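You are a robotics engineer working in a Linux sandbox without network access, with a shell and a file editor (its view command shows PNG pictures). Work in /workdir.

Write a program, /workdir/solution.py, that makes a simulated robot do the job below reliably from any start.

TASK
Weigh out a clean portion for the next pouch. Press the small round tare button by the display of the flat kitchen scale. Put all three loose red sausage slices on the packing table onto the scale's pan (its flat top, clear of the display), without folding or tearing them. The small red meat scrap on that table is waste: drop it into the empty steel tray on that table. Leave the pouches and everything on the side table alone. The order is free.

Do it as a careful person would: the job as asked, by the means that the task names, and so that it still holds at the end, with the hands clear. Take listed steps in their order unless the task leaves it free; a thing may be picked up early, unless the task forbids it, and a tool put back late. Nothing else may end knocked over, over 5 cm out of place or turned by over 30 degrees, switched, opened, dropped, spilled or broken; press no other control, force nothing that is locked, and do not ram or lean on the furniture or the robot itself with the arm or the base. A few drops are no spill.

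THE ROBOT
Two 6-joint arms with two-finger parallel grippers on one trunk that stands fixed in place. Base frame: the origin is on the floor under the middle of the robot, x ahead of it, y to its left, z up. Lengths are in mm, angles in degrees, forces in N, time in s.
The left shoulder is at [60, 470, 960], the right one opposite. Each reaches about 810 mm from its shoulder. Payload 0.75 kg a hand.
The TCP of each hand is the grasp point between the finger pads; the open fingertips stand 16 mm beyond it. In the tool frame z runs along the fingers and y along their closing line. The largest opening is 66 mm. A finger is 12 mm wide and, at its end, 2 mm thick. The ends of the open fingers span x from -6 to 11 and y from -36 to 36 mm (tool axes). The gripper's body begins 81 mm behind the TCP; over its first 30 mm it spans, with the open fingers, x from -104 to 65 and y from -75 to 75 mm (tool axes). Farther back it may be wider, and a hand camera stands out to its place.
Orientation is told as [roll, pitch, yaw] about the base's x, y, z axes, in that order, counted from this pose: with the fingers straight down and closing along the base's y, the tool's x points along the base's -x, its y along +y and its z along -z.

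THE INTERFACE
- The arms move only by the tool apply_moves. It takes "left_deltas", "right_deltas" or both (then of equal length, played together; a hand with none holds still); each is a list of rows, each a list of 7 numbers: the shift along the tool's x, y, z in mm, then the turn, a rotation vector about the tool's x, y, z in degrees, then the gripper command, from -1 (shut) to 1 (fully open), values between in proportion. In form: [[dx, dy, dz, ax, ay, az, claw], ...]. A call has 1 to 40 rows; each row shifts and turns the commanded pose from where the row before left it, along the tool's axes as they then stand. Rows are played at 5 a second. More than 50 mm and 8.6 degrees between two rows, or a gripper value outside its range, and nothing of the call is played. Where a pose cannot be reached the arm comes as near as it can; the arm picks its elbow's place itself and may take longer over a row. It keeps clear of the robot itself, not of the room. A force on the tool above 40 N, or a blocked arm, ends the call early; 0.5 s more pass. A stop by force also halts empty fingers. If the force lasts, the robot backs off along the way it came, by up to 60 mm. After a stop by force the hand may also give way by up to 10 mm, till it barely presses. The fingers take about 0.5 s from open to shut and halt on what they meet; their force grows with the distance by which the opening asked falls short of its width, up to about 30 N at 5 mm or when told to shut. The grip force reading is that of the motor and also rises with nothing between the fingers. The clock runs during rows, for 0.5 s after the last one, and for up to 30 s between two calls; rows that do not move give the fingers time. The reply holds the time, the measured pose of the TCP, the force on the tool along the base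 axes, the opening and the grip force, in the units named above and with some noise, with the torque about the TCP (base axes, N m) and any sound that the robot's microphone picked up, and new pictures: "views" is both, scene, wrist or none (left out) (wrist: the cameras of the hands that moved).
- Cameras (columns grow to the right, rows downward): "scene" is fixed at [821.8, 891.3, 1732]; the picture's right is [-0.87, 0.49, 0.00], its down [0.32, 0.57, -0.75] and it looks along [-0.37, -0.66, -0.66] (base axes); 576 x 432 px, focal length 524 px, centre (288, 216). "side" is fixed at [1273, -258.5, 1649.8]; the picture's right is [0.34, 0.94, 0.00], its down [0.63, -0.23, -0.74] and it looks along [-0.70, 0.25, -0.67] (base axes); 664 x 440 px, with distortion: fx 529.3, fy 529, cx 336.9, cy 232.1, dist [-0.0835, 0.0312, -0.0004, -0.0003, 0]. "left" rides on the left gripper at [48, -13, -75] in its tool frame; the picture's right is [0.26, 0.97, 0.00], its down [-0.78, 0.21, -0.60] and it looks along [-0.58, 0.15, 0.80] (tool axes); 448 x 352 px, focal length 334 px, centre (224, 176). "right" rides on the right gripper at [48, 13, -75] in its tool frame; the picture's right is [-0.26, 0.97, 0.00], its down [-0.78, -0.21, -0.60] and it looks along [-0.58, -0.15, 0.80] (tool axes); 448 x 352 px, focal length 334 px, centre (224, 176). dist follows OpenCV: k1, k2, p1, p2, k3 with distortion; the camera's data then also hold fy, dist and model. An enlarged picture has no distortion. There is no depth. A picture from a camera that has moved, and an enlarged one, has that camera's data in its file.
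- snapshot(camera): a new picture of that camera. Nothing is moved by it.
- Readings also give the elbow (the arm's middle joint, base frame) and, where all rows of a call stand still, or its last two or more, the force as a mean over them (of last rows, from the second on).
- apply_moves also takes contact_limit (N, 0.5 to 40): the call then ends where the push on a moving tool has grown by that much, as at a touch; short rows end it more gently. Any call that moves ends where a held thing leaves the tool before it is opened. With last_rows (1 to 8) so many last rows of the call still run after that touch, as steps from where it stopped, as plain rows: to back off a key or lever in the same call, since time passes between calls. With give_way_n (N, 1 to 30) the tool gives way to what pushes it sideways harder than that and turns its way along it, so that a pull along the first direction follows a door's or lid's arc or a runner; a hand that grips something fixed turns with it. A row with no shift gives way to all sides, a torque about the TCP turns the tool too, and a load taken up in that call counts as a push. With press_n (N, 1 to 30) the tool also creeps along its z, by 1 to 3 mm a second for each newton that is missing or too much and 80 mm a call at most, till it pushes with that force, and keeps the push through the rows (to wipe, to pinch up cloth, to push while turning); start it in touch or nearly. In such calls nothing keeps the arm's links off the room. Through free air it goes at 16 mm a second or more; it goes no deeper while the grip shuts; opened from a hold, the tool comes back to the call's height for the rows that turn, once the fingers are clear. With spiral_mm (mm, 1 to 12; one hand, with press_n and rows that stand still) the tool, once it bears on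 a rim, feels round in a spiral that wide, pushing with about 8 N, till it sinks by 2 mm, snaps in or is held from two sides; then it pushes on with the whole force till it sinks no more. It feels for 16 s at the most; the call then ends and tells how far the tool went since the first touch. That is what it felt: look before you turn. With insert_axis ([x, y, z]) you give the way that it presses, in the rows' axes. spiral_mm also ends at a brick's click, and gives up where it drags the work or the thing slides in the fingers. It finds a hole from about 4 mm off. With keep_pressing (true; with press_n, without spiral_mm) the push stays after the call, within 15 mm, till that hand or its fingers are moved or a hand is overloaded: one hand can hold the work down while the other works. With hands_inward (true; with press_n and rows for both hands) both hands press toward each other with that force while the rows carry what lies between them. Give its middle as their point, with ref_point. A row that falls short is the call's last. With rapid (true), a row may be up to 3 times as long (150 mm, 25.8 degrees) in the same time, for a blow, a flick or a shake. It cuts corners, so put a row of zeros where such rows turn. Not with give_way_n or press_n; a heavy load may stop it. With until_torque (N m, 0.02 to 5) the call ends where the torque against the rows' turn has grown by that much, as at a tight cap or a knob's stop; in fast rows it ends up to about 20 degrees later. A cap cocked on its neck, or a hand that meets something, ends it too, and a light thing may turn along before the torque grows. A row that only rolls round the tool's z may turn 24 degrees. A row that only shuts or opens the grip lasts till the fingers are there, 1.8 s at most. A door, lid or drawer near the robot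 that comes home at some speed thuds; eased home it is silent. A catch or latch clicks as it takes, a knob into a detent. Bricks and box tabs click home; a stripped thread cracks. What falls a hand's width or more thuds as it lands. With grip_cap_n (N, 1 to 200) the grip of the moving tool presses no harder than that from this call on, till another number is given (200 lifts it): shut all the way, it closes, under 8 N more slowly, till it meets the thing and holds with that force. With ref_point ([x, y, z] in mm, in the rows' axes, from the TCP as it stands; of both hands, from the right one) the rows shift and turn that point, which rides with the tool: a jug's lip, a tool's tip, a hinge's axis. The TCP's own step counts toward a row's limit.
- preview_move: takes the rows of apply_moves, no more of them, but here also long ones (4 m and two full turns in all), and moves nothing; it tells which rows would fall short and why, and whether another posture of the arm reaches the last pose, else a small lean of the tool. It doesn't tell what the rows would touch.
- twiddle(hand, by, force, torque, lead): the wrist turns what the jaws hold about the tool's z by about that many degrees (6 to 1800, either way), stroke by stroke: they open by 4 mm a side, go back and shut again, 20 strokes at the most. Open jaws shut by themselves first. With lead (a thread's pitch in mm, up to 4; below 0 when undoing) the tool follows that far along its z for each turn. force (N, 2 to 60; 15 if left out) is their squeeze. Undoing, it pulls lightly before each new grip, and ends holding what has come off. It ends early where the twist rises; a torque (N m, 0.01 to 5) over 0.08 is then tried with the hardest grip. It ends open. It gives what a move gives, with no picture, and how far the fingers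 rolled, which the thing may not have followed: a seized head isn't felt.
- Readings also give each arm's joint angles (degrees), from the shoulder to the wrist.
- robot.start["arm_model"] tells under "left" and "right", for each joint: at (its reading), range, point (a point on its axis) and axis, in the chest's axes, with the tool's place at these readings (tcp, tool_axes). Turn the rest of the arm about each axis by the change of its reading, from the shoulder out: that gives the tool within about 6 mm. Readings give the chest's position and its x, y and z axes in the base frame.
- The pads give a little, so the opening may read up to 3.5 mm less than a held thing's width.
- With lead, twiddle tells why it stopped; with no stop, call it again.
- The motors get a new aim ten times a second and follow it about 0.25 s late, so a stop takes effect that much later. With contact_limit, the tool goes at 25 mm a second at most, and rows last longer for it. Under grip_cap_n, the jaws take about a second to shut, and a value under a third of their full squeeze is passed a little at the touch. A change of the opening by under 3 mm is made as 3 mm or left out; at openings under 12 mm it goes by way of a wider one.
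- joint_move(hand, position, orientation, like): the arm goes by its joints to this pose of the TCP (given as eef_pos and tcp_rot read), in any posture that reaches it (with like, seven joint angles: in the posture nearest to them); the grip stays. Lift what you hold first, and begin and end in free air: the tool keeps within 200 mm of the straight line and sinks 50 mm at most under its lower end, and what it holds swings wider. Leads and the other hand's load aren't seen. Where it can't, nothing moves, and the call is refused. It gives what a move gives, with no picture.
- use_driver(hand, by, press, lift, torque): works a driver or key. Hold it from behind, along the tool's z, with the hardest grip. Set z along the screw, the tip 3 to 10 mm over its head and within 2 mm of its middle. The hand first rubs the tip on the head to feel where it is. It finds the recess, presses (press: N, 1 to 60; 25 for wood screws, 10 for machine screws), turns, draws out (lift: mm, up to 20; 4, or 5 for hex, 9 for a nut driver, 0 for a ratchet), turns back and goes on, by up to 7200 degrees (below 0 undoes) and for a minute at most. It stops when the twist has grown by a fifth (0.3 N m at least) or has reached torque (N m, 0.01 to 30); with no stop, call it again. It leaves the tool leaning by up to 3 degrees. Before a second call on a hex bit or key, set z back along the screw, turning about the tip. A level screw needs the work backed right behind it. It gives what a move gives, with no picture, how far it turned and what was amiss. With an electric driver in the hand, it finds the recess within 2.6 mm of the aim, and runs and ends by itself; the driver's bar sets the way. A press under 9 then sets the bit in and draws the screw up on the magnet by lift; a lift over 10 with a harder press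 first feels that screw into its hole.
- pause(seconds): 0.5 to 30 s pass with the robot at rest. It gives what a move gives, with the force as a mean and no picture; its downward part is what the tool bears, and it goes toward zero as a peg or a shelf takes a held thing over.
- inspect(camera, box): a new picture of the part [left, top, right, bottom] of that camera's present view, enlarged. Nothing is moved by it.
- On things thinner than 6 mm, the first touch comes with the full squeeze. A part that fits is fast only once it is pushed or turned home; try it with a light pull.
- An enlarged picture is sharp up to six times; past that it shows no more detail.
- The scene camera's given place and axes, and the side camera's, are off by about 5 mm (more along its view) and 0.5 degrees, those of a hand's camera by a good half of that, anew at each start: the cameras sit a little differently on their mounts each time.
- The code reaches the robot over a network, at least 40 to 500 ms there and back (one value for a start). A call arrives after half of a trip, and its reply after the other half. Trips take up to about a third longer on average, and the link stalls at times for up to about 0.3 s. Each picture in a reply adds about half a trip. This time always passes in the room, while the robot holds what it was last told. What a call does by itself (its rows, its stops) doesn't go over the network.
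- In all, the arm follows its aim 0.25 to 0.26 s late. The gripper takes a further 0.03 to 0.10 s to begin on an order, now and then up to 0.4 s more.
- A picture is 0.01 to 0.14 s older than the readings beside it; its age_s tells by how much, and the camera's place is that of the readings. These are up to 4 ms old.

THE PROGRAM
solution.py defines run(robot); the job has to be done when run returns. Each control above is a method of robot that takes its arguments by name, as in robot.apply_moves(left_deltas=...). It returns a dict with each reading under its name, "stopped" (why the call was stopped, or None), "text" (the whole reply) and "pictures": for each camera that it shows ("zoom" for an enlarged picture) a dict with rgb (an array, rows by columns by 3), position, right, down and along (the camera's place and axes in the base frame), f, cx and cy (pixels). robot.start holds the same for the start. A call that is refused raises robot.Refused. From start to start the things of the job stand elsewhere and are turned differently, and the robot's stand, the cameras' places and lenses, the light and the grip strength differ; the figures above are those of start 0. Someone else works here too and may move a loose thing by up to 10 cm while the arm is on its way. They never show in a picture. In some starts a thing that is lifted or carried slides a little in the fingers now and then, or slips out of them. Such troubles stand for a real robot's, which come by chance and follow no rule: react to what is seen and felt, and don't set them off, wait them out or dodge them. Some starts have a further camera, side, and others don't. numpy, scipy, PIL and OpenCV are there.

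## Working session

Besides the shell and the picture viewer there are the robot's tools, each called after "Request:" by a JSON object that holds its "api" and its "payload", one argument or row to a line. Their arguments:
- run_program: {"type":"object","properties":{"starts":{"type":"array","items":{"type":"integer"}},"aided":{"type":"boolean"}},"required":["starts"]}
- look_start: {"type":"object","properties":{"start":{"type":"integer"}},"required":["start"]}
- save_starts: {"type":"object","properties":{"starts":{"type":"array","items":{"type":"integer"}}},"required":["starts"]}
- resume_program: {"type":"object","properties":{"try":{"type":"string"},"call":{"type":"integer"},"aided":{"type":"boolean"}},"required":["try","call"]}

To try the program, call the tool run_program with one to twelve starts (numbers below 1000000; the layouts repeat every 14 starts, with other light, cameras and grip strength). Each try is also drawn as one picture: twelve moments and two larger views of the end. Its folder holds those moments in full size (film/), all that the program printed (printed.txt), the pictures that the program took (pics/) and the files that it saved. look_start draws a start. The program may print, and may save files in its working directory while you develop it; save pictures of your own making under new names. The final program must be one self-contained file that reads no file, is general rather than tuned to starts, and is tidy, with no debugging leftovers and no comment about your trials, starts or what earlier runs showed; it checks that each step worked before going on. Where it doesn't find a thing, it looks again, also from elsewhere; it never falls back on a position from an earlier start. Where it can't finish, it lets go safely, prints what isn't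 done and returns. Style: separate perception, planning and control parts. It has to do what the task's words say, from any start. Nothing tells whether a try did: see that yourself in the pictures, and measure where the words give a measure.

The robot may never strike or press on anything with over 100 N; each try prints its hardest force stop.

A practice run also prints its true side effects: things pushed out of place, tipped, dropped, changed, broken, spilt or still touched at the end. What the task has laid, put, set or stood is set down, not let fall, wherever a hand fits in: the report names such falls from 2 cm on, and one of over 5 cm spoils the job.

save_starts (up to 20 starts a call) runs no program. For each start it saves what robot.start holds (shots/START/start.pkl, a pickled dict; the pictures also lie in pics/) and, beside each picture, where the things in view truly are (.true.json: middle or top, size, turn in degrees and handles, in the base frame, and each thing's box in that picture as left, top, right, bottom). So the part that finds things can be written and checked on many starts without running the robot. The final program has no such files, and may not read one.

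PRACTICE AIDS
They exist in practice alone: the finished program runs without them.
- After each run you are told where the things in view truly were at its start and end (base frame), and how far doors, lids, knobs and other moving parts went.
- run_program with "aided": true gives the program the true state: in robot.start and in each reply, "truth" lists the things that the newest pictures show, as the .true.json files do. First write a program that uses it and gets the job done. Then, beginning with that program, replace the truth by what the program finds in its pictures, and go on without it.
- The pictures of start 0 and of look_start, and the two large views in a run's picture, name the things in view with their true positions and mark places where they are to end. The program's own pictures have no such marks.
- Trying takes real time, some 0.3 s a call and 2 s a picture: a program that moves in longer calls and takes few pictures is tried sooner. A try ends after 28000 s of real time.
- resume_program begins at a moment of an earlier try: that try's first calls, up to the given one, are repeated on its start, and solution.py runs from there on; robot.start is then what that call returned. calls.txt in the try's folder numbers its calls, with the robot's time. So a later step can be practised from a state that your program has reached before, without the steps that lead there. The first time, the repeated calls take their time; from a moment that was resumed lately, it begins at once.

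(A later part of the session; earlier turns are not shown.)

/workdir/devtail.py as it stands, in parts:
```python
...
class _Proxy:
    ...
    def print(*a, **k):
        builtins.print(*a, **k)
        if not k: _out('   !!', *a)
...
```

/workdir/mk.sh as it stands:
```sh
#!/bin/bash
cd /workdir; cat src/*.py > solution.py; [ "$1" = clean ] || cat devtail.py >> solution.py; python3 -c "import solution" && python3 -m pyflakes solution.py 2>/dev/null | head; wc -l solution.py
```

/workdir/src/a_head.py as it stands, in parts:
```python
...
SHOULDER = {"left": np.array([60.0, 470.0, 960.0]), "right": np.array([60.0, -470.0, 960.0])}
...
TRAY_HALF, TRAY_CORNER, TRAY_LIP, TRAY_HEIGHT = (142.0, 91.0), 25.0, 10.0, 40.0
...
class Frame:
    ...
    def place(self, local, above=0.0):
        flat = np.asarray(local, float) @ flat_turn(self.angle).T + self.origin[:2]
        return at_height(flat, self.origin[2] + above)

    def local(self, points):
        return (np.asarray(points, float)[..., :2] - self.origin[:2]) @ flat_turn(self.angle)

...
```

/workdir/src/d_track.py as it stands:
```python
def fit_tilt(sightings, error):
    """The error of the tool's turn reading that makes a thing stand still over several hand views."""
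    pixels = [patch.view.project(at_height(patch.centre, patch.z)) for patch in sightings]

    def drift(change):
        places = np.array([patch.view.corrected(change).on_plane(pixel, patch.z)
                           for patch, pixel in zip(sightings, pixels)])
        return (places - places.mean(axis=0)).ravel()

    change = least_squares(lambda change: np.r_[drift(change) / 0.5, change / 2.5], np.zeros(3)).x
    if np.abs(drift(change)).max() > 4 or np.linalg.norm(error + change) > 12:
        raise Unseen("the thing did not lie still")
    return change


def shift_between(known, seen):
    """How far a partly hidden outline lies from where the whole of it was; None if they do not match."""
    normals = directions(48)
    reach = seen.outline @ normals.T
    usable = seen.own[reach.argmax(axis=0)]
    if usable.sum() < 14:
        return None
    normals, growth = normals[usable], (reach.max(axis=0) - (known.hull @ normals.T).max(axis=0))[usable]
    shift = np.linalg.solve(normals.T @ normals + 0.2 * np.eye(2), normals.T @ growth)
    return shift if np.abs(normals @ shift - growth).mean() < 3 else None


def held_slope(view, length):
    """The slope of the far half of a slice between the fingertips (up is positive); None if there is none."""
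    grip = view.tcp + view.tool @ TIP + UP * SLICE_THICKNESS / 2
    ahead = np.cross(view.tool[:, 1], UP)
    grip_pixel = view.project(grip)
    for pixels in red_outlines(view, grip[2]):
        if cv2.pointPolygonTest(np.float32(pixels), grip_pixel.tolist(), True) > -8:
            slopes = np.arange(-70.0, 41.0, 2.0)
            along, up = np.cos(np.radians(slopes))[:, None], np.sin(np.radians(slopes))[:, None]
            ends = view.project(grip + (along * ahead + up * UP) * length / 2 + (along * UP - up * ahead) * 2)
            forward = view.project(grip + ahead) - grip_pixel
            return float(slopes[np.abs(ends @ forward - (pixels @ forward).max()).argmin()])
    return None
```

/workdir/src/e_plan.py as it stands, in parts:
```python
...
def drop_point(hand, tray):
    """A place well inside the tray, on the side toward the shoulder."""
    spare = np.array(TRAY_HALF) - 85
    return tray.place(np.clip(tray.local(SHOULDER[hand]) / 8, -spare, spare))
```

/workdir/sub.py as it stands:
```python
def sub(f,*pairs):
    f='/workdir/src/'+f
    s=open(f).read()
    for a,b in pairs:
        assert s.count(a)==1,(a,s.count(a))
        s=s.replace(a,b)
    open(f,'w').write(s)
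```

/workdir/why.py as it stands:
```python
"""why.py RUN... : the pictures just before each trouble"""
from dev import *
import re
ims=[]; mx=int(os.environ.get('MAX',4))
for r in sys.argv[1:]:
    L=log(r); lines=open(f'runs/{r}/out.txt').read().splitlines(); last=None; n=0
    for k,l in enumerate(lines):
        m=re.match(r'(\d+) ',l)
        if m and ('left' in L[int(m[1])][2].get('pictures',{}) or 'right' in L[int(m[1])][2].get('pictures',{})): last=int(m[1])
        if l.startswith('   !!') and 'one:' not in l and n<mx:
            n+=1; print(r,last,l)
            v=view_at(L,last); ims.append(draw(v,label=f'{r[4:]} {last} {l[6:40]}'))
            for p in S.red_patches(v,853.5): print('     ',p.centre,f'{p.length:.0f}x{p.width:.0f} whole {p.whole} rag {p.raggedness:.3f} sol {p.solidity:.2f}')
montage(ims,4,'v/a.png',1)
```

Request:
{"api": "run_program", "payload": {
  "starts": [1,2,10,7],
  "aided": true
}}

```text
start 1: the program ran to its end; ended at 269 s after 232 calls; force stops 0; side effects: none; picture: runs/014_start1/film.png
truly, at the start (base frame, mm): kitchen scale tare button middle [631.0, 335.0, 869.0], slid to -0.0 (shut 0.0, open 2.0); loose sausage slice middle [388.0, 240.0, 855.0]; kitchen scale pan top [527.0, 280.0, 868.0], turned 90.0 degrees; loose sausage slice middle [389.0, 320.0, 854.0]; loose sausage slice middle [360.0, 390.0, 853.0]; sausage scrap middle [322.0, -227.0, 852.0], turned -79.0 degrees; steel tray middle [491.0, -261.0, 870.0], turned 180.0 degrees; slice of the part-filled pouch middle [400.0, -61.0, 861.0]; slice of the part-filled pouch middle [407.0, -54.0, 854.0]; slice of the part-filled pouch middle [426.0, -46.0, 862.0]; part-filled pouch middle [418.0, -18.0, 861.0]; slice of the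 part-filled pouch middle [428.0, -28.0, 854.0]; slice of the part-filled pouch middle [445.0, -25.0, 862.0]; slice of the part-filled pouch middle [462.0, -1.0, 861.0]; sealed sausage pack middle [598.0, 758.0, 865.0], turned -173.0 degrees; sealed sausage pack middle [595.0, 845.0, 894.0], turned 4.0 degrees
truly, at the end (base frame, mm): kitchen scale tare button middle [631.0, 334.0, 869.0], slid to -0.0 (shut 0.0, open 2.0); loose sausage slice middle [527.0, 242.0, 873.0]; kitchen scale pan top [528.0, 279.0, 868.0], turned 90.0 degrees; loose sausage slice middle [527.0, 292.0, 872.0]; loose sausage slice middle [524.0, 338.0, 871.0]; sausage scrap middle [444.0, -269.0, 857.0], turned -49.0 degrees; steel tray middle [491.0, -261.0, 870.0], turned 180.0 degrees; slice of the part-filled pouch middle [400.0, -61.0, 861.0]; slice of the part-filled pouch middle [407.0, -54.0, 854.0]; slice of the part-filled pouch middle [426.0, -46.0, 862.0]; part-filled pouch middle [418.0, -18.0, 861.0]; slice of the part-filled pouch middle [428.0, -28.0, 854.0]; slice of the part-filled pouch middle [445.0, -25.0, 862.0]; slice of the part-filled pouch middle [462.0, -1.0, 861.0]; sealed sausage pack middle [598.0, 758.0, 865.0], turned -173.0 degrees; sealed sausage pack middle [595.0, 845.0, 894.0], turned 4.0 degrees
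truly, parts that move: kitchen scale tare button slides from 0 (shut) to 2 (open) mm: -0 at the start, -0 to 2 on the way, -0 at the end
Done: tared, three slices on the pan, scrap in the tray.

start 2: the program ran to its end; ended at 304 s after 233 calls; force stops 0; side effects: none; picture: runs/014_start2/film.png
truly, at the start (base frame, mm): kitchen scale tare button middle [631.0, 335.0, 869.0], slid to -0.0 (shut 0.0, open 2.0); loose sausage slice middle [388.0, 240.0, 855.0]; kitchen scale pan top [527.0, 280.0, 868.0], turned 90.0 degrees; loose sausage slice middle [389.0, 320.0, 854.0]; loose sausage slice middle [360.0, 390.0, 853.0]; sausage scrap middle [324.0, -162.0, 852.0], turned -63.0 degrees; steel tray middle [520.0, -280.0, 870.0], turned -169.0 degrees; slice of the part-filled pouch middle [400.0, -61.0, 861.0]; slice of the part-filled pouch middle [426.0, -46.0, 862.0]; part-filled pouch middle [418.0, -18.0, 861.0]; slice of the part-filled pouch middle [428.0, -28.0, 854.0]; slice of the part-filled pouch middle [445.0, -25.0, 862.0]; slice of the part-filled pouch middle [451.0, -5.0, 854.0]; slice of the part-filled pouch middle [462.0, -1.0, 861.0]; sealed sausage pack middle [595.0, 845.0, 894.0], turned 4.0 degrees; sealed sausage pack middle [598.0, 758.0, 865.0], turned -173.0 degrees
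truly, at the end (base frame, mm): kitchen scale tare button middle [631.0, 335.0, 869.0], slid to -0.0 (shut 0.0, open 2.0); loose sausage slice middle [521.0, 236.0, 873.0]; kitchen scale pan top [527.0, 280.0, 868.0], turned 90.0 degrees; loose sausage slice middle [525.0, 282.0, 872.0]; loose sausage slice middle [524.0, 325.0, 871.0]; steel tray middle [520.0, -280.0, 870.0], turned -169.0 degrees; slice of the part-filled pouch middle [400.0, -61.0, 861.0]; slice of the part-filled pouch middle [426.0, -46.0, 862.0]; part-filled pouch middle [418.0, -18.0, 861.0]; slice of the part-filled pouch middle [428.0, -28.0, 854.0]; slice of the part-filled pouch middle [445.0, -25.0, 862.0]; slice of the part-filled pouch middle [451.0, -5.0, 854.0]; slice of the part-filled pouch middle [462.0, -1.0, 861.0]; sealed sausage pack middle [595.0, 845.0, 894.0], turned 4.0 degrees; sealed sausage pack middle [598.0, 758.0, 865.0], turned -173.0 degrees; top pouch of the fan middle [494.0, 502.0, 852.0]
truly, parts that move: kitchen scale tare button slides from 0 (shut) to 2 (open) mm: -0 at the start, -0 to 2 on the way, -0 at the end
Done: tared, three slices on the pan, scrap in the tray.

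start 10: the program ran to its end; ended at 266 s after 229 calls; force stops 0; side effects: none; picture: runs/014_start10/film.png
truly, at the start (base frame, mm): kitchen scale tare button middle [631.0, 335.0, 869.0], slid to -0.0 (shut 0.0, open 2.0); loose sausage slice middle [388.0, 240.0, 855.0]; kitchen scale pan top [527.0, 280.0, 868.0], turned 90.0 degrees; loose sausage slice middle [389.0, 320.0, 854.0]; loose sausage slice middle [360.0, 390.0, 853.0]; sausage scrap middle [379.0, -289.0, 852.0], turned -131.0 degrees; steel tray middle [540.0, -225.0, 870.0], turned 0.0 degrees; slice of the part-filled pouch middle [400.0, -61.0, 861.0]; slice of the part-filled pouch middle [407.0, -54.0, 854.0]; slice of the part-filled pouch middle [426.0, -46.0, 862.0]; part-filled pouch middle [418.0, -18.0, 861.0]; slice of the part-filled pouch middle [428.0, -28.0, 854.0]; slice of the part-filled pouch middle [445.0, -25.0, 862.0]; slice of the part-filled pouch middle [451.0, -5.0, 854.0]; slice of the part-filled pouch middle [462.0, -1.0, 861.0]; top pouch of the fan middle [494.0, 502.0, 852.0]
truly, at the end (base frame, mm): kitchen scale tare button middle [631.0, 335.0, 869.0], slid to -0.0 (shut 0.0, open 2.0); loose sausage slice middle [520.0, 239.0, 873.0]; kitchen scale pan top [527.0, 280.0, 868.0], turned 90.0 degrees; loose sausage slice middle [525.0, 287.0, 872.0]; loose sausage slice middle [521.0, 333.0, 871.0]; sausage scrap middle [490.0, -232.0, 858.0], turned -150.0 degrees; steel tray middle [540.0, -225.0, 870.0], turned 0.0 degrees; slice of the part-filled pouch middle [400.0, -61.0, 861.0]; slice of the part-filled pouch middle [407.0, -54.0, 854.0]; slice of the part-filled pouch middle [426.0, -46.0, 862.0]; part-filled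 pouch middle [418.0, -18.0, 861.0]; slice of the part-filled pouch middle [428.0, -28.0, 854.0]; slice of the part-filled pouch middle [445.0, -25.0, 862.0]; slice of the part-filled pouch middle [451.0, -5.0, 854.0]; slice of the part-filled pouch middle [462.0, -1.0, 861.0]; top pouch of the fan middle [494.0, 502.0, 852.0]
truly, parts that move: kitchen scale tare button slides from 0 (shut) to 2 (open) mm: -0 at the start, -0 to 2 on the way, -0 at the end
Done: tared, three slices on the pan, scrap in the tray.

start 7: the program ran to its end; ended at 291 s after 237 calls; force stops 0; side effects: none; picture: runs/014_start7/film.png
truly, at the start (base frame, mm): kitchen scale tare button middle [631.0, 335.0, 869.0], slid to -0.0 (shut 0.0, open 2.0); loose sausage slice middle [388.0, 240.0, 855.0]; kitchen scale pan top [527.0, 280.0, 868.0], turned 90.0 degrees; loose sausage slice middle [389.0, 320.0, 854.0]; loose sausage slice middle [360.0, 390.0, 853.0]; sausage scrap middle [409.0, -196.0, 852.0], turned -134.0 degrees; steel tray middle [584.0, -239.0, 870.0], turned 169.0 degrees; slice of the part-filled pouch middle [400.0, -61.0, 861.0]; slice of the part-filled pouch middle [426.0, -46.0, 862.0]; part-filled pouch middle [418.0, -18.0, 861.0]; slice of the part-filled pouch middle [428.0, -28.0, 854.0]; slice of the part-filled pouch middle [445.0, -25.0, 862.0]; slice of the part-filled pouch middle [451.0, -5.0, 854.0]; slice of the part-filled pouch middle [462.0, -1.0, 861.0]; sealed sausage pack middle [598.0, 758.0, 865.0], turned -173.0 degrees; sealed sausage pack middle [595.0, 845.0, 894.0], turned 4.0 degrees
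truly, at the end (base frame, mm): kitchen scale tare button middle [631.0, 335.0, 869.0], slid to -0.0 (shut 0.0, open 2.0); loose sausage slice middle [522.0, 240.0, 873.0]; kitchen scale pan top [527.0, 280.0, 868.0], turned 90.0 degrees; loose sausage slice middle [526.0, 286.0, 872.0]; loose sausage slice middle [527.0, 326.0, 871.0]; sausage scrap middle [513.0, -230.0, 857.0], turned -161.0 degrees; steel tray middle [584.0, -239.0, 870.0], turned 169.0 degrees; slice of the part-filled pouch middle [400.0, -61.0, 861.0]; slice of the part-filled pouch middle [426.0, -46.0, 862.0]; part-filled pouch middle [418.0, -18.0, 861.0]; slice of the part-filled pouch middle [428.0, -28.0, 854.0]; slice of the part-filled pouch middle [445.0, -25.0, 862.0]; slice of the part-filled pouch middle [462.0, -1.0, 861.0]; sealed sausage pack middle [595.0, 845.0, 894.0], turned 4.0 degrees; sealed sausage pack middle [598.0, 758.0, 865.0], turned -173.0 degrees; top pouch of the fan middle [494.0, 502.0, 852.0]
truly, parts that move: kitchen scale tare button slides from 0 (shut) to 2 (open) mm: -0 at the start, -0 to 2 on the way, -0 at the end
Done: tared, three slices on the pan, scrap in the tray.
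```

```bash
cd /workdir && python3 - <<'E'
from sub import sub
sub('e_plan.py',("""    spare = np.array(TRAY_HALF) - 85
    return tray.place(np.clip(tray.local(SHOULDER[hand]) / 8, -spare, spare))""","""    spare = np.array([35.0, 6.0])
    return tray.place(np.clip(tray.local(SHOULDER[hand]) / 8, -spare, spare))"""))
E
./mk.sh; grep -h "held_slope\|shift_between\|fit_tilt\|plan_grasp" runs/014_start*/out.txt | tr -d '#' | tr -s ' ' | tr '\n' ';' | sed 's/; plan_grasp/\n/g; s/shift_between/sh/g; s/held_slope/hs/g;s/fit_tilt/ft/g'
```

```text
1378 solution.py
 ft [-0.3 0.8 -0.4]
 Grasp y-56 l10 o52; ft [-2.4 -1.1 -0.8]; sh [2.1 5.1]; sh [ 2.7 86.7]; sh [1.8 4.9]; hs -4.00; hs -4.00; ft [-0.9 -0.7 -0.4]
 Grasp y-59 l10 o51; ft [-4.2 -2.6 2.3]; sh [0.7 6. ]; sh [0.8 5.5]; hs -2.00; hs -2.00; ft [-2.6 -1.1 -1.4]
 Grasp y-69 l10 o41; ft [-3.1 -7.2 2.3]; sh [-3.2 8.6]; sh [-3.5 8.2]; hs -6.00; hs -4.00; ft [-2.2 -4.6 -1.8]
 Grasp y-4 l5 o34; ft [ 1.1 -0.7 2.8]; sh [-1.6 0.4]; ft [-0.9 -1.1 -0.5]
 Grasp y-54 l10 o52; ft [ 0.7 -1.6 1.3]; sh [-0.5 -0.5]; sh [-5.2 81.3]; hs -6.00; hs -6.00; ft [-0.8 -0.9 -0.4]
 Grasp y-55 l10 o51; ft [ 1.9 -0.5 1.1]; sh [-0.1 -1.4]; hs -4.00; hs -2.00; ft [-0.8 -1.8 -0.8]
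 Grasp y-66 l10 o42; ft [2.7 0. 0.2]; sh [ 0.8 -0.6]; hs -6.00; hs -4.00; ft [1. 2.9 0.8]
 Grasp y15 l20 o30; ft [ 0.3 2.3 -2.3]; sh [2.5 1. ]; sh [2.4 1.2]; ft [-0.5 -1.4 -0.2]
 Grasp y-52 l10 o53; ft [0.6 0.5 0.7]; sh [-0.3 -1.1]; hs -4.00; hs -6.00; ft [-0.2 -1.8 -0.1]
 Grasp y-53 l10 o51; ft [ 1.5 2. -0.2]; sh [ 0.7 -1.2]; hs -4.00; hs -2.00; ft [-0.1 -1.5 -0.1]
 Grasp y-66 l10 o42; ft [ 1.4 2.7 -1.2]; sh [0.9 0.1]; hs -8.00; hs -10.00; ft [1.9 1.6 1.6]
 Grasp y1 l-5 o32; ft [ 0.1 1.2 -0.4]; sh [ 0.3 -0.2]; ft [-0.9 -0.8 -0.4]
 Grasp y-54 l10 o53; ft [-1.5 0.2 -0.9]; sh [0.3 2.6]; hs -4.00; hs -4.00; ft [-0.2 -1.1 0.2]
 Grasp y-56 l10 o52; ft [-1.9 -0.7 -0.9]; sh [0.1 2.7]; hs -2.00; hs -4.00; ft [-0.6 -1.7 -0.1]
 Grasp y-70 l10 o42; ft [-3. -1.6 1.6]; sh [-0.7 2.6]; hs -8.00; hs -6.00; ft [3.1 0.2 1.6]
 Grasp y-7 l5 o32; ft [-0.3 1.3 -0.1]; sh [ 0. -0.5];
```

Request:
{"api": "run_program", "payload": {
  "starts": [4,5,6,8,9,11,12,13]
}}

```text
start 4: the program ran to its end; ended at 290 s after 231 calls; force stops 0; side effects: none; picture: runs/015_start4/film.png
truly, at the start (base frame, mm): kitchen scale tare button middle [631.0, 335.0, 869.0], slid to -0.0 (shut 0.0, open 2.0); loose sausage slice middle [388.0, 240.0, 855.0]; kitchen scale pan top [527.0, 280.0, 868.0], turned 90.0 degrees; loose sausage slice middle [389.0, 320.0, 854.0]; loose sausage slice middle [360.0, 390.0, 853.0]; sausage scrap middle [374.0, -228.0, 852.0], turned -38.0 degrees; steel tray middle [578.0, -247.0, 870.0], turned 10.0 degrees; slice of the part-filled pouch middle [400.0, -61.0, 861.0]; slice of the part-filled pouch middle [407.0, -54.0, 854.0]; slice of the part-filled pouch middle [426.0, -46.0, 862.0]; part-filled pouch middle [418.0, -18.0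, 861.0]; slice of the part-filled pouch middle [428.0, -28.0, 854.0]; slice of the part-filled pouch middle [445.0, -25.0, 862.0]; slice of the part-filled pouch middle [462.0, -1.0, 861.0]; top pouch of the fan middle [494.0, 502.0, 852.0]; lower pouch of the fan middle [497.0, 499.0, 850.0]
truly, at the end (base frame, mm): kitchen scale tare button middle [631.0, 335.0, 869.0], slid to -0.0 (shut 0.0, open 2.0); loose sausage slice middle [520.0, 240.0, 873.0]; kitchen scale pan top [527.0, 280.0, 868.0], turned 90.0 degrees; loose sausage slice middle [523.0, 289.0, 872.0]; loose sausage slice middle [525.0, 334.0, 871.0]; sausage scrap middle [555.0, -248.0, 857.0], turned 25.0 degrees; steel tray middle [578.0, -247.0, 870.0], turned 10.0 degrees; slice of the part-filled pouch middle [400.0, -61.0, 861.0]; slice of the part-filled pouch middle [426.0, -46.0, 862.0]; part-filled pouch middle [418.0, -18.0, 861.0]; slice of the part-filled pouch middle [428.0, -28.0, 854.0]; slice of the part-filled pouch middle [445.0, -25.0, 862.0]; slice of the part-filled pouch middle [451.0, -4.0, 854.0]; slice of the part-filled pouch middle [462.0, -1.0, 861.0]; top pouch of the fan middle [494.0, 502.0, 852.0]; lower pouch of the fan middle [497.0, 499.0, 850.0]
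truly, parts that move: kitchen scale tare button slides from 0 (shut) to 2 (open) mm: -0 at the start, -0 to 2 on the way, -0 at the end
Done: tared, three slices on the pan, scrap in the tray.

start 5: the program ran to its end; ended at 318 s after 226 calls; force stops 0; side effects: none; picture: runs/015_start5/film.png
truly, at the start (base frame, mm): kitchen scale tare button middle [631.0, 335.0, 869.0], slid to -0.0 (shut 0.0, open 2.0); loose sausage slice middle [388.0, 240.0, 855.0]; kitchen scale pan top [527.0, 280.0, 868.0], turned 90.0 degrees; loose sausage slice middle [389.0, 320.0, 854.0]; loose sausage slice middle [360.0, 390.0, 853.0]; sausage scrap middle [348.0, -263.0, 852.0], turned -160.0 degrees; steel tray middle [537.0, -242.0, 870.0], turned 15.0 degrees; slice of the part-filled pouch middle [400.0, -61.0, 861.0]; slice of the part-filled pouch middle [426.0, -46.0, 862.0]; part-filled pouch middle [418.0, -18.0, 861.0]; slice of the part-filled pouch middle [445.0, -25.0, 862.0]; slice of the part-filled pouch middle [462.0, -1.0, 861.0]; sealed sausage pack middle [598.0, 758.0, 865.0], turned -173.0 degrees; sealed sausage pack middle [595.0, 845.0, 894.0], turned 4.0 degrees; top pouch of the fan middle [494.0, 502.0, 852.0]; lower pouch of the fan middle [497.0, 499.0, 850.0]
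truly, at the end (base frame, mm): kitchen scale tare button middle [631.0, 335.0, 869.0], slid to -0.0 (shut 0.0, open 2.0); loose sausage slice middle [520.0, 240.0, 873.0]; kitchen scale pan top [527.0, 280.0, 868.0], turned 90.0 degrees; loose sausage slice middle [520.0, 289.0, 872.0]; loose sausage slice middle [522.0, 334.0, 871.0]; sausage scrap middle [505.0, -244.0, 857.0], turned -153.0 degrees; steel tray middle [537.0, -242.0, 870.0], turned 15.0 degrees; slice of the part-filled pouch middle [400.0, -61.0, 861.0]; slice of the part-filled pouch middle [426.0, -46.0, 862.0]; part-filled pouch middle [418.0, -18.0, 861.0]; slice of the part-filled pouch middle [445.0, -25.0, 862.0]; slice of the part-filled pouch middle [462.0, -1.0, 861.0]; sealed sausage pack middle [598.0, 758.0, 865.0], turned -173.0 degrees; sealed sausage pack middle [595.0, 845.0, 894.0], turned 4.0 degrees; top pouch of the fan middle [494.0, 502.0, 852.0]; lower pouch of the fan middle [497.0, 499.0, 850.0]
truly, parts that move: kitchen scale tare button slides from 0 (shut) to 2 (open) mm: -0 at the start, -0 to 2 on the way, -0 at the end
Done: tared, three slices on the pan, scrap in the tray.

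start 6: the program ran to its end; ended at 257 s after 240 calls; force stops 0; side effects: none; picture: runs/015_start6/film.png
truly, at the start (base frame, mm): kitchen scale tare button middle [631.0, 335.0, 869.0], slid to -0.0 (shut 0.0, open 2.0); loose sausage slice middle [388.0, 240.0, 855.0]; kitchen scale pan top [527.0, 280.0, 868.0], turned 90.0 degrees; loose sausage slice middle [389.0, 320.0, 854.0]; loose sausage slice middle [360.0, 390.0, 853.0]; sausage scrap middle [338.0, -146.0, 852.0], turned -163.0 degrees; steel tray middle [654.0, -248.0, 870.0], turned 104.0 degrees; slice of the part-filled pouch middle [400.0, -61.0, 861.0]; slice of the part-filled pouch middle [407.0, -54.0, 854.0]; slice of the part-filled pouch middle [426.0, -46.0, 862.0]; part-filled pouch middle [418.0, -18.0, 861.0]; slice of the part-filled pouch middle [428.0, -28.0, 854.0]; slice of the part-filled pouch middle [445.0, -25.0, 862.0]; slice of the part-filled pouch middle [451.0, -5.0, 854.0]; slice of the part-filled pouch middle [462.0, -1.0, 861.0]; sealed sausage pack middle [598.0, 758.0, 865.0], turned -173.0 degrees
truly, at the end (base frame, mm): kitchen scale tare button middle [631.0, 335.0, 869.0], slid to -0.0 (shut 0.0, open 2.0); loose sausage slice middle [524.0, 240.0, 873.0]; kitchen scale pan top [527.0, 280.0, 868.0], turned 90.0 degrees; loose sausage slice middle [523.0, 286.0, 872.0]; loose sausage slice middle [522.0, 332.0, 871.0]; sausage scrap middle [659.0, -261.0, 857.0], turned -153.0 degrees; steel tray middle [654.0, -248.0, 870.0], turned 104.0 degrees; slice of the part-filled pouch middle [400.0, -61.0, 861.0]; slice of the part-filled pouch middle [407.0, -54.0, 854.0]; slice of the part-filled pouch middle [426.0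, -46.0, 862.0]; part-filled pouch middle [418.0, -18.0, 861.0]; slice of the part-filled pouch middle [428.0, -28.0, 854.0]; slice of the part-filled pouch middle [445.0, -25.0, 862.0]; slice of the part-filled pouch middle [451.0, -5.0, 854.0]; slice of the part-filled pouch middle [462.0, -1.0, 861.0]; sealed sausage pack middle [595.0, 845.0, 894.0], turned 4.0 degrees
truly, parts that move: kitchen scale tare button slides from 0 (shut) to 2 (open) mm: -0 at the start, -0 to 2 on the way, -0 at the end
Done: tared, three slices on the pan, scrap in the tray.

start 8: the program ran to its end; ended at 381 s after 283 calls; force stops 0; side effects: none; picture: runs/015_start8/film.png
truly, at the start (base frame, mm): kitchen scale tare button middle [631.0, 335.0, 869.0], slid to -0.0 (shut 0.0, open 2.0); loose sausage slice middle [388.0, 240.0, 855.0]; kitchen scale pan top [527.0, 280.0, 868.0], turned 90.0 degrees; loose sausage slice middle [389.0, 320.0, 854.0]; loose sausage slice middle [360.0, 390.0, 853.0]; sausage scrap middle [334.0, -157.0, 852.0], turned -154.0 degrees; steel tray middle [617.0, -242.0, 870.0], turned 10.0 degrees; slice of the part-filled pouch middle [400.0, -61.0, 861.0]; slice of the part-filled pouch middle [426.0, -46.0, 862.0]; part-filled pouch middle [418.0, -18.0, 861.0]; slice of the part-filled pouch middle [428.0, -28.0, 854.0]; slice of the part-filled pouch middle [445.0, -25.0, 862.0]; slice of the part-filled pouch middle [451.0, -4.0, 854.0]; slice of the part-filled pouch middle [462.0, -1.0, 861.0]; top pouch of the fan middle [494.0, 502.0, 852.0]; lower pouch of the fan middle [497.0, 499.0, 850.0]
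truly, at the end (base frame, mm): kitchen scale tare button middle [631.0, 335.0, 869.0], slid to -0.0 (shut 0.0, open 2.0); loose sausage slice middle [522.0, 240.0, 873.0]; kitchen scale pan top [527.0, 279.0, 868.0], turned 90.0 degrees; loose sausage slice middle [526.0, 291.0, 872.0]; loose sausage slice middle [526.0, 341.0, 871.0]; sausage scrap middle [577.0, -237.0, 857.0], turned -153.0 degrees; steel tray middle [617.0, -242.0, 870.0], turned 10.0 degrees; slice of the part-filled pouch middle [400.0, -61.0, 861.0]; slice of the part-filled pouch middle [426.0, -46.0, 862.0]; part-filled pouch middle [418.0, -18.0, 861.0]; slice of the part-filled pouch middle [428.0, -28.0, 854.0]; slice of the part-filled pouch middle [445.0, -25.0, 862.0]; slice of the part-filled pouch middle [451.0, -4.0, 854.0]; slice of the part-filled pouch middle [462.0, -1.0, 861.0]; top pouch of the fan middle [494.0, 502.0, 852.0]; lower pouch of the fan middle [497.0, 499.0, 850.0]
truly, parts that move: kitchen scale tare button slides from 0 (shut) to 2 (open) mm: -0 at the start, -0 to 2 on the way, -0 at the end
slices: the slice is not in the fingers
Done: tared, three slices on the pan, scrap in the tray.

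start 9: the program ran to its end; ended at 250 s after 235 calls; force stops 0; side effects: none; picture: runs/015_start9/film.png
truly, at the start (base frame, mm): kitchen scale tare button middle [631.0, 335.0, 869.0], slid to -0.0 (shut 0.0, open 2.0); loose sausage slice middle [388.0, 240.0, 855.0]; kitchen scale pan top [527.0, 280.0, 868.0], turned 90.0 degrees; loose sausage slice middle [389.0, 320.0, 854.0]; loose sausage slice middle [360.0, 390.0, 853.0]; sausage scrap middle [378.0, -177.0, 852.0], turned -100.0 degrees; steel tray middle [592.0, -256.0, 870.0], turned 10.0 degrees; slice of the part-filled pouch middle [400.0, -61.0, 861.0]; slice of the part-filled pouch middle [426.0, -46.0, 862.0]; part-filled pouch middle [418.0, -18.0, 861.0]; slice of the part-filled pouch middle [428.0, -28.0, 854.0]; slice of the part-filled pouch middle [445.0, -25.0, 862.0]; slice of the part-filled pouch middle [451.0, -5.0, 854.0]; slice of the part-filled pouch middle [462.0, -1.0, 861.0]; sealed sausage pack middle [595.0, 845.0, 894.0], turned 4.0 degrees; sealed sausage pack middle [598.0, 758.0, 865.0], turned -173.0 degrees
truly, at the end (base frame, mm): kitchen scale tare button middle [631.0, 335.0, 869.0], slid to -0.0 (shut 0.0, open 2.0); loose sausage slice middle [522.0, 239.0, 873.0]; kitchen scale pan top [527.0, 280.0, 868.0], turned 90.0 degrees; loose sausage slice middle [526.0, 285.0, 872.0]; loose sausage slice middle [528.0, 327.0, 871.0]; sausage scrap middle [563.0, -271.0, 857.0], turned -165.0 degrees; steel tray middle [592.0, -256.0, 870.0], turned 10.0 degrees; slice of the part-filled pouch middle [400.0, -61.0, 861.0]; slice of the part-filled pouch middle [426.0, -46.0, 862.0]; part-filled pouch middle [418.0, -18.0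, 861.0]; slice of the part-filled pouch middle [428.0, -28.0, 854.0]; slice of the part-filled pouch middle [445.0, -25.0, 862.0]; slice of the part-filled pouch middle [451.0, -5.0, 854.0]; slice of the part-filled pouch middle [462.0, -1.0, 861.0]; sealed sausage pack middle [595.0, 845.0, 894.0], turned 4.0 degrees; sealed sausage pack middle [598.0, 758.0, 865.0], turned -173.0 degrees
truly, parts that move: kitchen scale tare button slides from 0 (shut) to 2 (open) mm: -0 at the start, -0 to 2 on the way, -0 at the end
Done: tared, three slices on the pan, scrap in the tray.

start 11: the program ran to its end; ended at 373 s after 332 calls; force stops 0; side effects: none; picture: runs/015_start11/film.png
truly, at the start (base frame, mm): kitchen scale tare button middle [681.0, 285.0, 869.0], slid to -0.0 (shut 0.0, open 2.0); loose sausage slice middle [438.0, 190.0, 855.0]; kitchen scale pan top [577.0, 230.0, 868.0], turned 90.0 degrees; loose sausage slice middle [439.0, 270.0, 854.0]; loose sausage slice middle [410.0, 340.0, 853.0]; sausage scrap middle [367.0, -269.0, 852.0], turned -123.0 degrees; steel tray middle [640.0, -307.0, 870.0], turned -19.0 degrees; slice of the part-filled pouch middle [450.0, -111.0, 861.0]; slice of the part-filled pouch middle [476.0, -96.0, 862.0]; part-filled pouch middle [468.0, -68.0, 861.0]; slice of the part-filled pouch middle [478.0, -78.0, 854.0]; slice of the part-filled pouch middle [495.0, -75.0, 862.0]; sealed sausage pack middle [645.0, 795.0, 894.0], turned 4.0 degrees; sealed sausage pack middle [648.0, 708.0, 865.0], turned -173.0 degrees; slice of the filled pouch middle [440.0, 1006.0, 863.0]; slice of the part-filled pouch middle [501.0, -55.0, 854.0]
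truly, at the end (base frame, mm): kitchen scale tare button middle [681.0, 285.0, 869.0], slid to -0.0 (shut 0.0, open 2.0); loose sausage slice middle [566.0, 181.0, 873.0]; kitchen scale pan top [577.0, 230.0, 868.0], turned 90.0 degrees; loose sausage slice middle [569.0, 226.0, 872.0]; loose sausage slice middle [572.0, 270.0, 871.0]; sausage scrap middle [631.0, -300.0, 857.0], turned -159.0 degrees; steel tray middle [640.0, -307.0, 870.0], turned -19.0 degrees; slice of the part-filled pouch middle [450.0, -111.0, 861.0]; slice of the part-filled pouch middle [476.0, -96.0, 862.0]; part-filled pouch middle [468.0, -68.0, 861.0]; slice of the part-filled pouch middle [478.0, -78.0, 854.0]; sealed sausage pack middle [645.0, 795.0, 894.0], turned 4.0 degrees; slice of the part-filled pouch middle [495.0, -75.0, 862.0]; sealed sausage pack middle [648.0, 708.0, 865.0], turned -173.0 degrees; slice of the part-filled pouch middle [501.0, -55.0, 854.0]; slice of the part-filled pouch middle [512.0, -51.0, 861.0]
truly, parts that move: kitchen scale tare button slides from 0 (shut) to 2 (open) mm: -0 at the start, -0 to 2 on the way, -0 at the end
slices: the arm fell short of a pose
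scrap: the move was stopped: stopped in row 4 (right hand): the held thing left the tool; the commanded pose is now the measured one
scrap: the hand met something on the way down
Done: tared, three slices on the pan, scrap in the tray.

start 12: the program ran to its end; ended at 297 s after 239 calls; force stops 0; side effects: none; picture: runs/015_start12/film.png
truly, at the start (base frame, mm): kitchen scale tare button middle [631.0, 285.0, 869.0], slid to -0.0 (shut 0.0, open 2.0); loose sausage slice middle [388.0, 190.0, 855.0]; kitchen scale pan top [527.0, 230.0, 868.0], turned 90.0 degrees; loose sausage slice middle [389.0, 270.0, 854.0]; loose sausage slice middle [360.0, 340.0, 853.0]; sausage scrap middle [343.0, -333.0, 852.0], turned -105.0 degrees; steel tray middle [608.0, -311.0, 870.0], turned 171.0 degrees; slice of the part-filled pouch middle [400.0, -111.0, 861.0]; slice of the part-filled pouch middle [407.0, -104.0, 854.0]; part-filled pouch middle [418.0, -68.0, 861.0]; slice of the part-filled pouch middle [426.0, -96.0, 862.0]; slice of the part-filled pouch middle [428.0, -78.0, 854.0]; slice of the part-filled pouch middle [445.0, -75.0, 862.0]; sealed sausage pack middle [595.0, 795.0, 894.0], turned 4.0 degrees; slice of the part-filled pouch middle [451.0, -55.0, 854.0]; slice of the part-filled pouch middle [462.0, -51.0, 861.0]
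truly, at the end (base frame, mm): kitchen scale tare button middle [631.0, 285.0, 869.0], slid to -0.0 (shut 0.0, open 2.0); loose sausage slice middle [519.0, 189.0, 873.0]; kitchen scale pan top [527.0, 230.0, 868.0], turned 90.0 degrees; loose sausage slice middle [524.0, 239.0, 872.0]; loose sausage slice middle [524.0, 284.0, 871.0]; sausage scrap middle [574.0, -307.0, 857.0], turned -166.0 degrees; steel tray middle [608.0, -311.0, 870.0], turned 171.0 degrees; slice of the part-filled pouch middle [400.0, -111.0, 861.0]; slice of the part-filled pouch middle [407.0, -104.0, 854.0]; part-filled pouch middle [418.0, -68.0, 861.0]; slice of the part-filled pouch middle [426.0, -96.0, 862.0]; slice of the part-filled pouch middle [428.0, -78.0, 854.0]; slice of the part-filled pouch middle [445.0, -75.0, 862.0]; sealed sausage pack middle [595.0, 795.0, 894.0], turned 4.0 degrees; slice of the part-filled pouch middle [451.0, -55.0, 854.0]; slice of the part-filled pouch middle [462.0, -51.0, 861.0]
truly, parts that move: kitchen scale tare button slides from 0 (shut) to 2 (open) mm: -0 at the start, -0 to 2 on the way, -0 at the end
Done: tared, three slices on the pan, scrap in the tray.

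start 13: the program ran to its end; ended at 304 s after 244 calls; force stops 0; side effects: none; picture: runs/015_start13/film.png
truly, at the start (base frame, mm): kitchen scale tare button middle [631.0, 335.0, 869.0], slid to -0.0 (shut 0.0, open 2.0); loose sausage slice middle [388.0, 240.0, 855.0]; kitchen scale pan top [527.0, 280.0, 868.0], turned 90.0 degrees; loose sausage slice middle [389.0, 320.0, 854.0]; loose sausage slice middle [360.0, 390.0, 853.0]; sausage scrap middle [358.0, -261.0, 852.0], turned 44.0 degrees; steel tray middle [613.0, -256.0, 870.0], turned 161.0 degrees; slice of the part-filled pouch middle [400.0, -61.0, 861.0]; slice of the part-filled pouch middle [426.0, -46.0, 862.0]; part-filled pouch middle [418.0, -18.0, 861.0]; slice of the part-filled pouch middle [428.0, -28.0, 854.0]; slice of the part-filled pouch middle [445.0, -25.0, 862.0]; slice of the part-filled pouch middle [462.0, -1.0, 861.0]; sealed sausage pack middle [598.0, 758.0, 865.0], turned -173.0 degrees; sealed sausage pack middle [595.0, 845.0, 894.0], turned 4.0 degrees; top pouch of the fan middle [494.0, 502.0, 852.0]
truly, at the end (base frame, mm): kitchen scale tare button middle [631.0, 335.0, 869.0], slid to -0.0 (shut 0.0, open 2.0); loose sausage slice middle [519.0, 238.0, 873.0]; kitchen scale pan top [527.0, 280.0, 868.0], turned 90.0 degrees; loose sausage slice middle [525.0, 284.0, 872.0]; loose sausage slice middle [523.0, 327.0, 871.0]; sausage scrap middle [599.0, -265.0, 857.0], turned 25.0 degrees; steel tray middle [613.0, -256.0, 870.0], turned 161.0 degrees; slice of the part-filled pouch middle [400.0, -61.0, 861.0]; slice of the part-filled pouch middle [426.0, -46.0, 862.0]; part-filled pouch middle [418.0, -18.0, 861.0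]; slice of the part-filled pouch middle [428.0, -28.0, 854.0]; slice of the part-filled pouch middle [445.0, -25.0, 862.0]; slice of the part-filled pouch middle [462.0, -1.0, 861.0]; sealed sausage pack middle [598.0, 758.0, 865.0], turned -173.0 degrees; sealed sausage pack middle [595.0, 845.0, 894.0], turned 4.0 degrees; top pouch of the fan middle [494.0, 502.0, 852.0]
truly, parts that move: kitchen scale tare button slides from 0 (shut) to 2 (open) mm: -0 at the start, -0 to 2 on the way, -0 at the end
Done: tared, three slices on the pan, scrap in the tray.
```

```bash
cd /workdir; grep -n '!!' runs/015_start8/out.txt runs/015_start11/out.txt | cut -c1-150; python3 - <<'E'
import re
for r in ('015_start8','015_start11'):
    last=0
    for l in open(f'/workdir/runs/{r}/out.txt'):
        m=re.match(r'(\d+) ',l)
        if m: last=int(m[1])
        if '!!' in l: print(r,last,l[:60].strip())
E
python3 why.py 015_start8 015_start11
```

```text
runs/015_start8/out.txt:224:   !! slices: the slice is not in the fingers
runs/015_start8/out.txt:373:   !! Done: tared, three slices on the pan, scrap in the tray.
runs/015_start11/out.txt:44:   !! slices: the arm fell short of a pose
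runs/015_start11/out.txt:288:   !! scrap: the move was stopped: stopped in row 4 (right hand): the held thing left the tool; the commanded pose is now
runs/015_start11/out.txt:342:   !! scrap: the hand met something on the way down
runs/015_start11/out.txt:446:   !! Done: tared, three slices on the pan, scrap in the tray.
015_start8 169 !! slices: the slice is not in the fingers
015_start8 283 !! Done: tared, three slices on the pan, scrap in the tra
015_start11 35 !! slices: the arm fell short of a pose
015_start11 215 !! scrap: the move was stopped: stopped in row 4 (right h
015_start11 252 !! scrap: the hand met something on the way down
015_start11 332 !! Done: tared, three slices on the pan, scrap in the tra
015_start8 168    !! slices: the slice is not in the fingers
      [536.5 289.6] 68x42 whole False rag 0.118 sol 0.98
015_start11 9    !! slices: the arm fell short of a pose
015_start11 202    !! scrap: the move was stopped: stopped in row 4 (right hand): the held thing left the tool; the commanded pose is now the measured one
      [ 370.1 -270.3] 16x9 whole True rag 0.045 sol 0.97
015_start11 246    !! scrap: the hand met something on the way down
      [ 372.6 -276.9] 16x10 whole True rag 0.048 sol 0.97
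```

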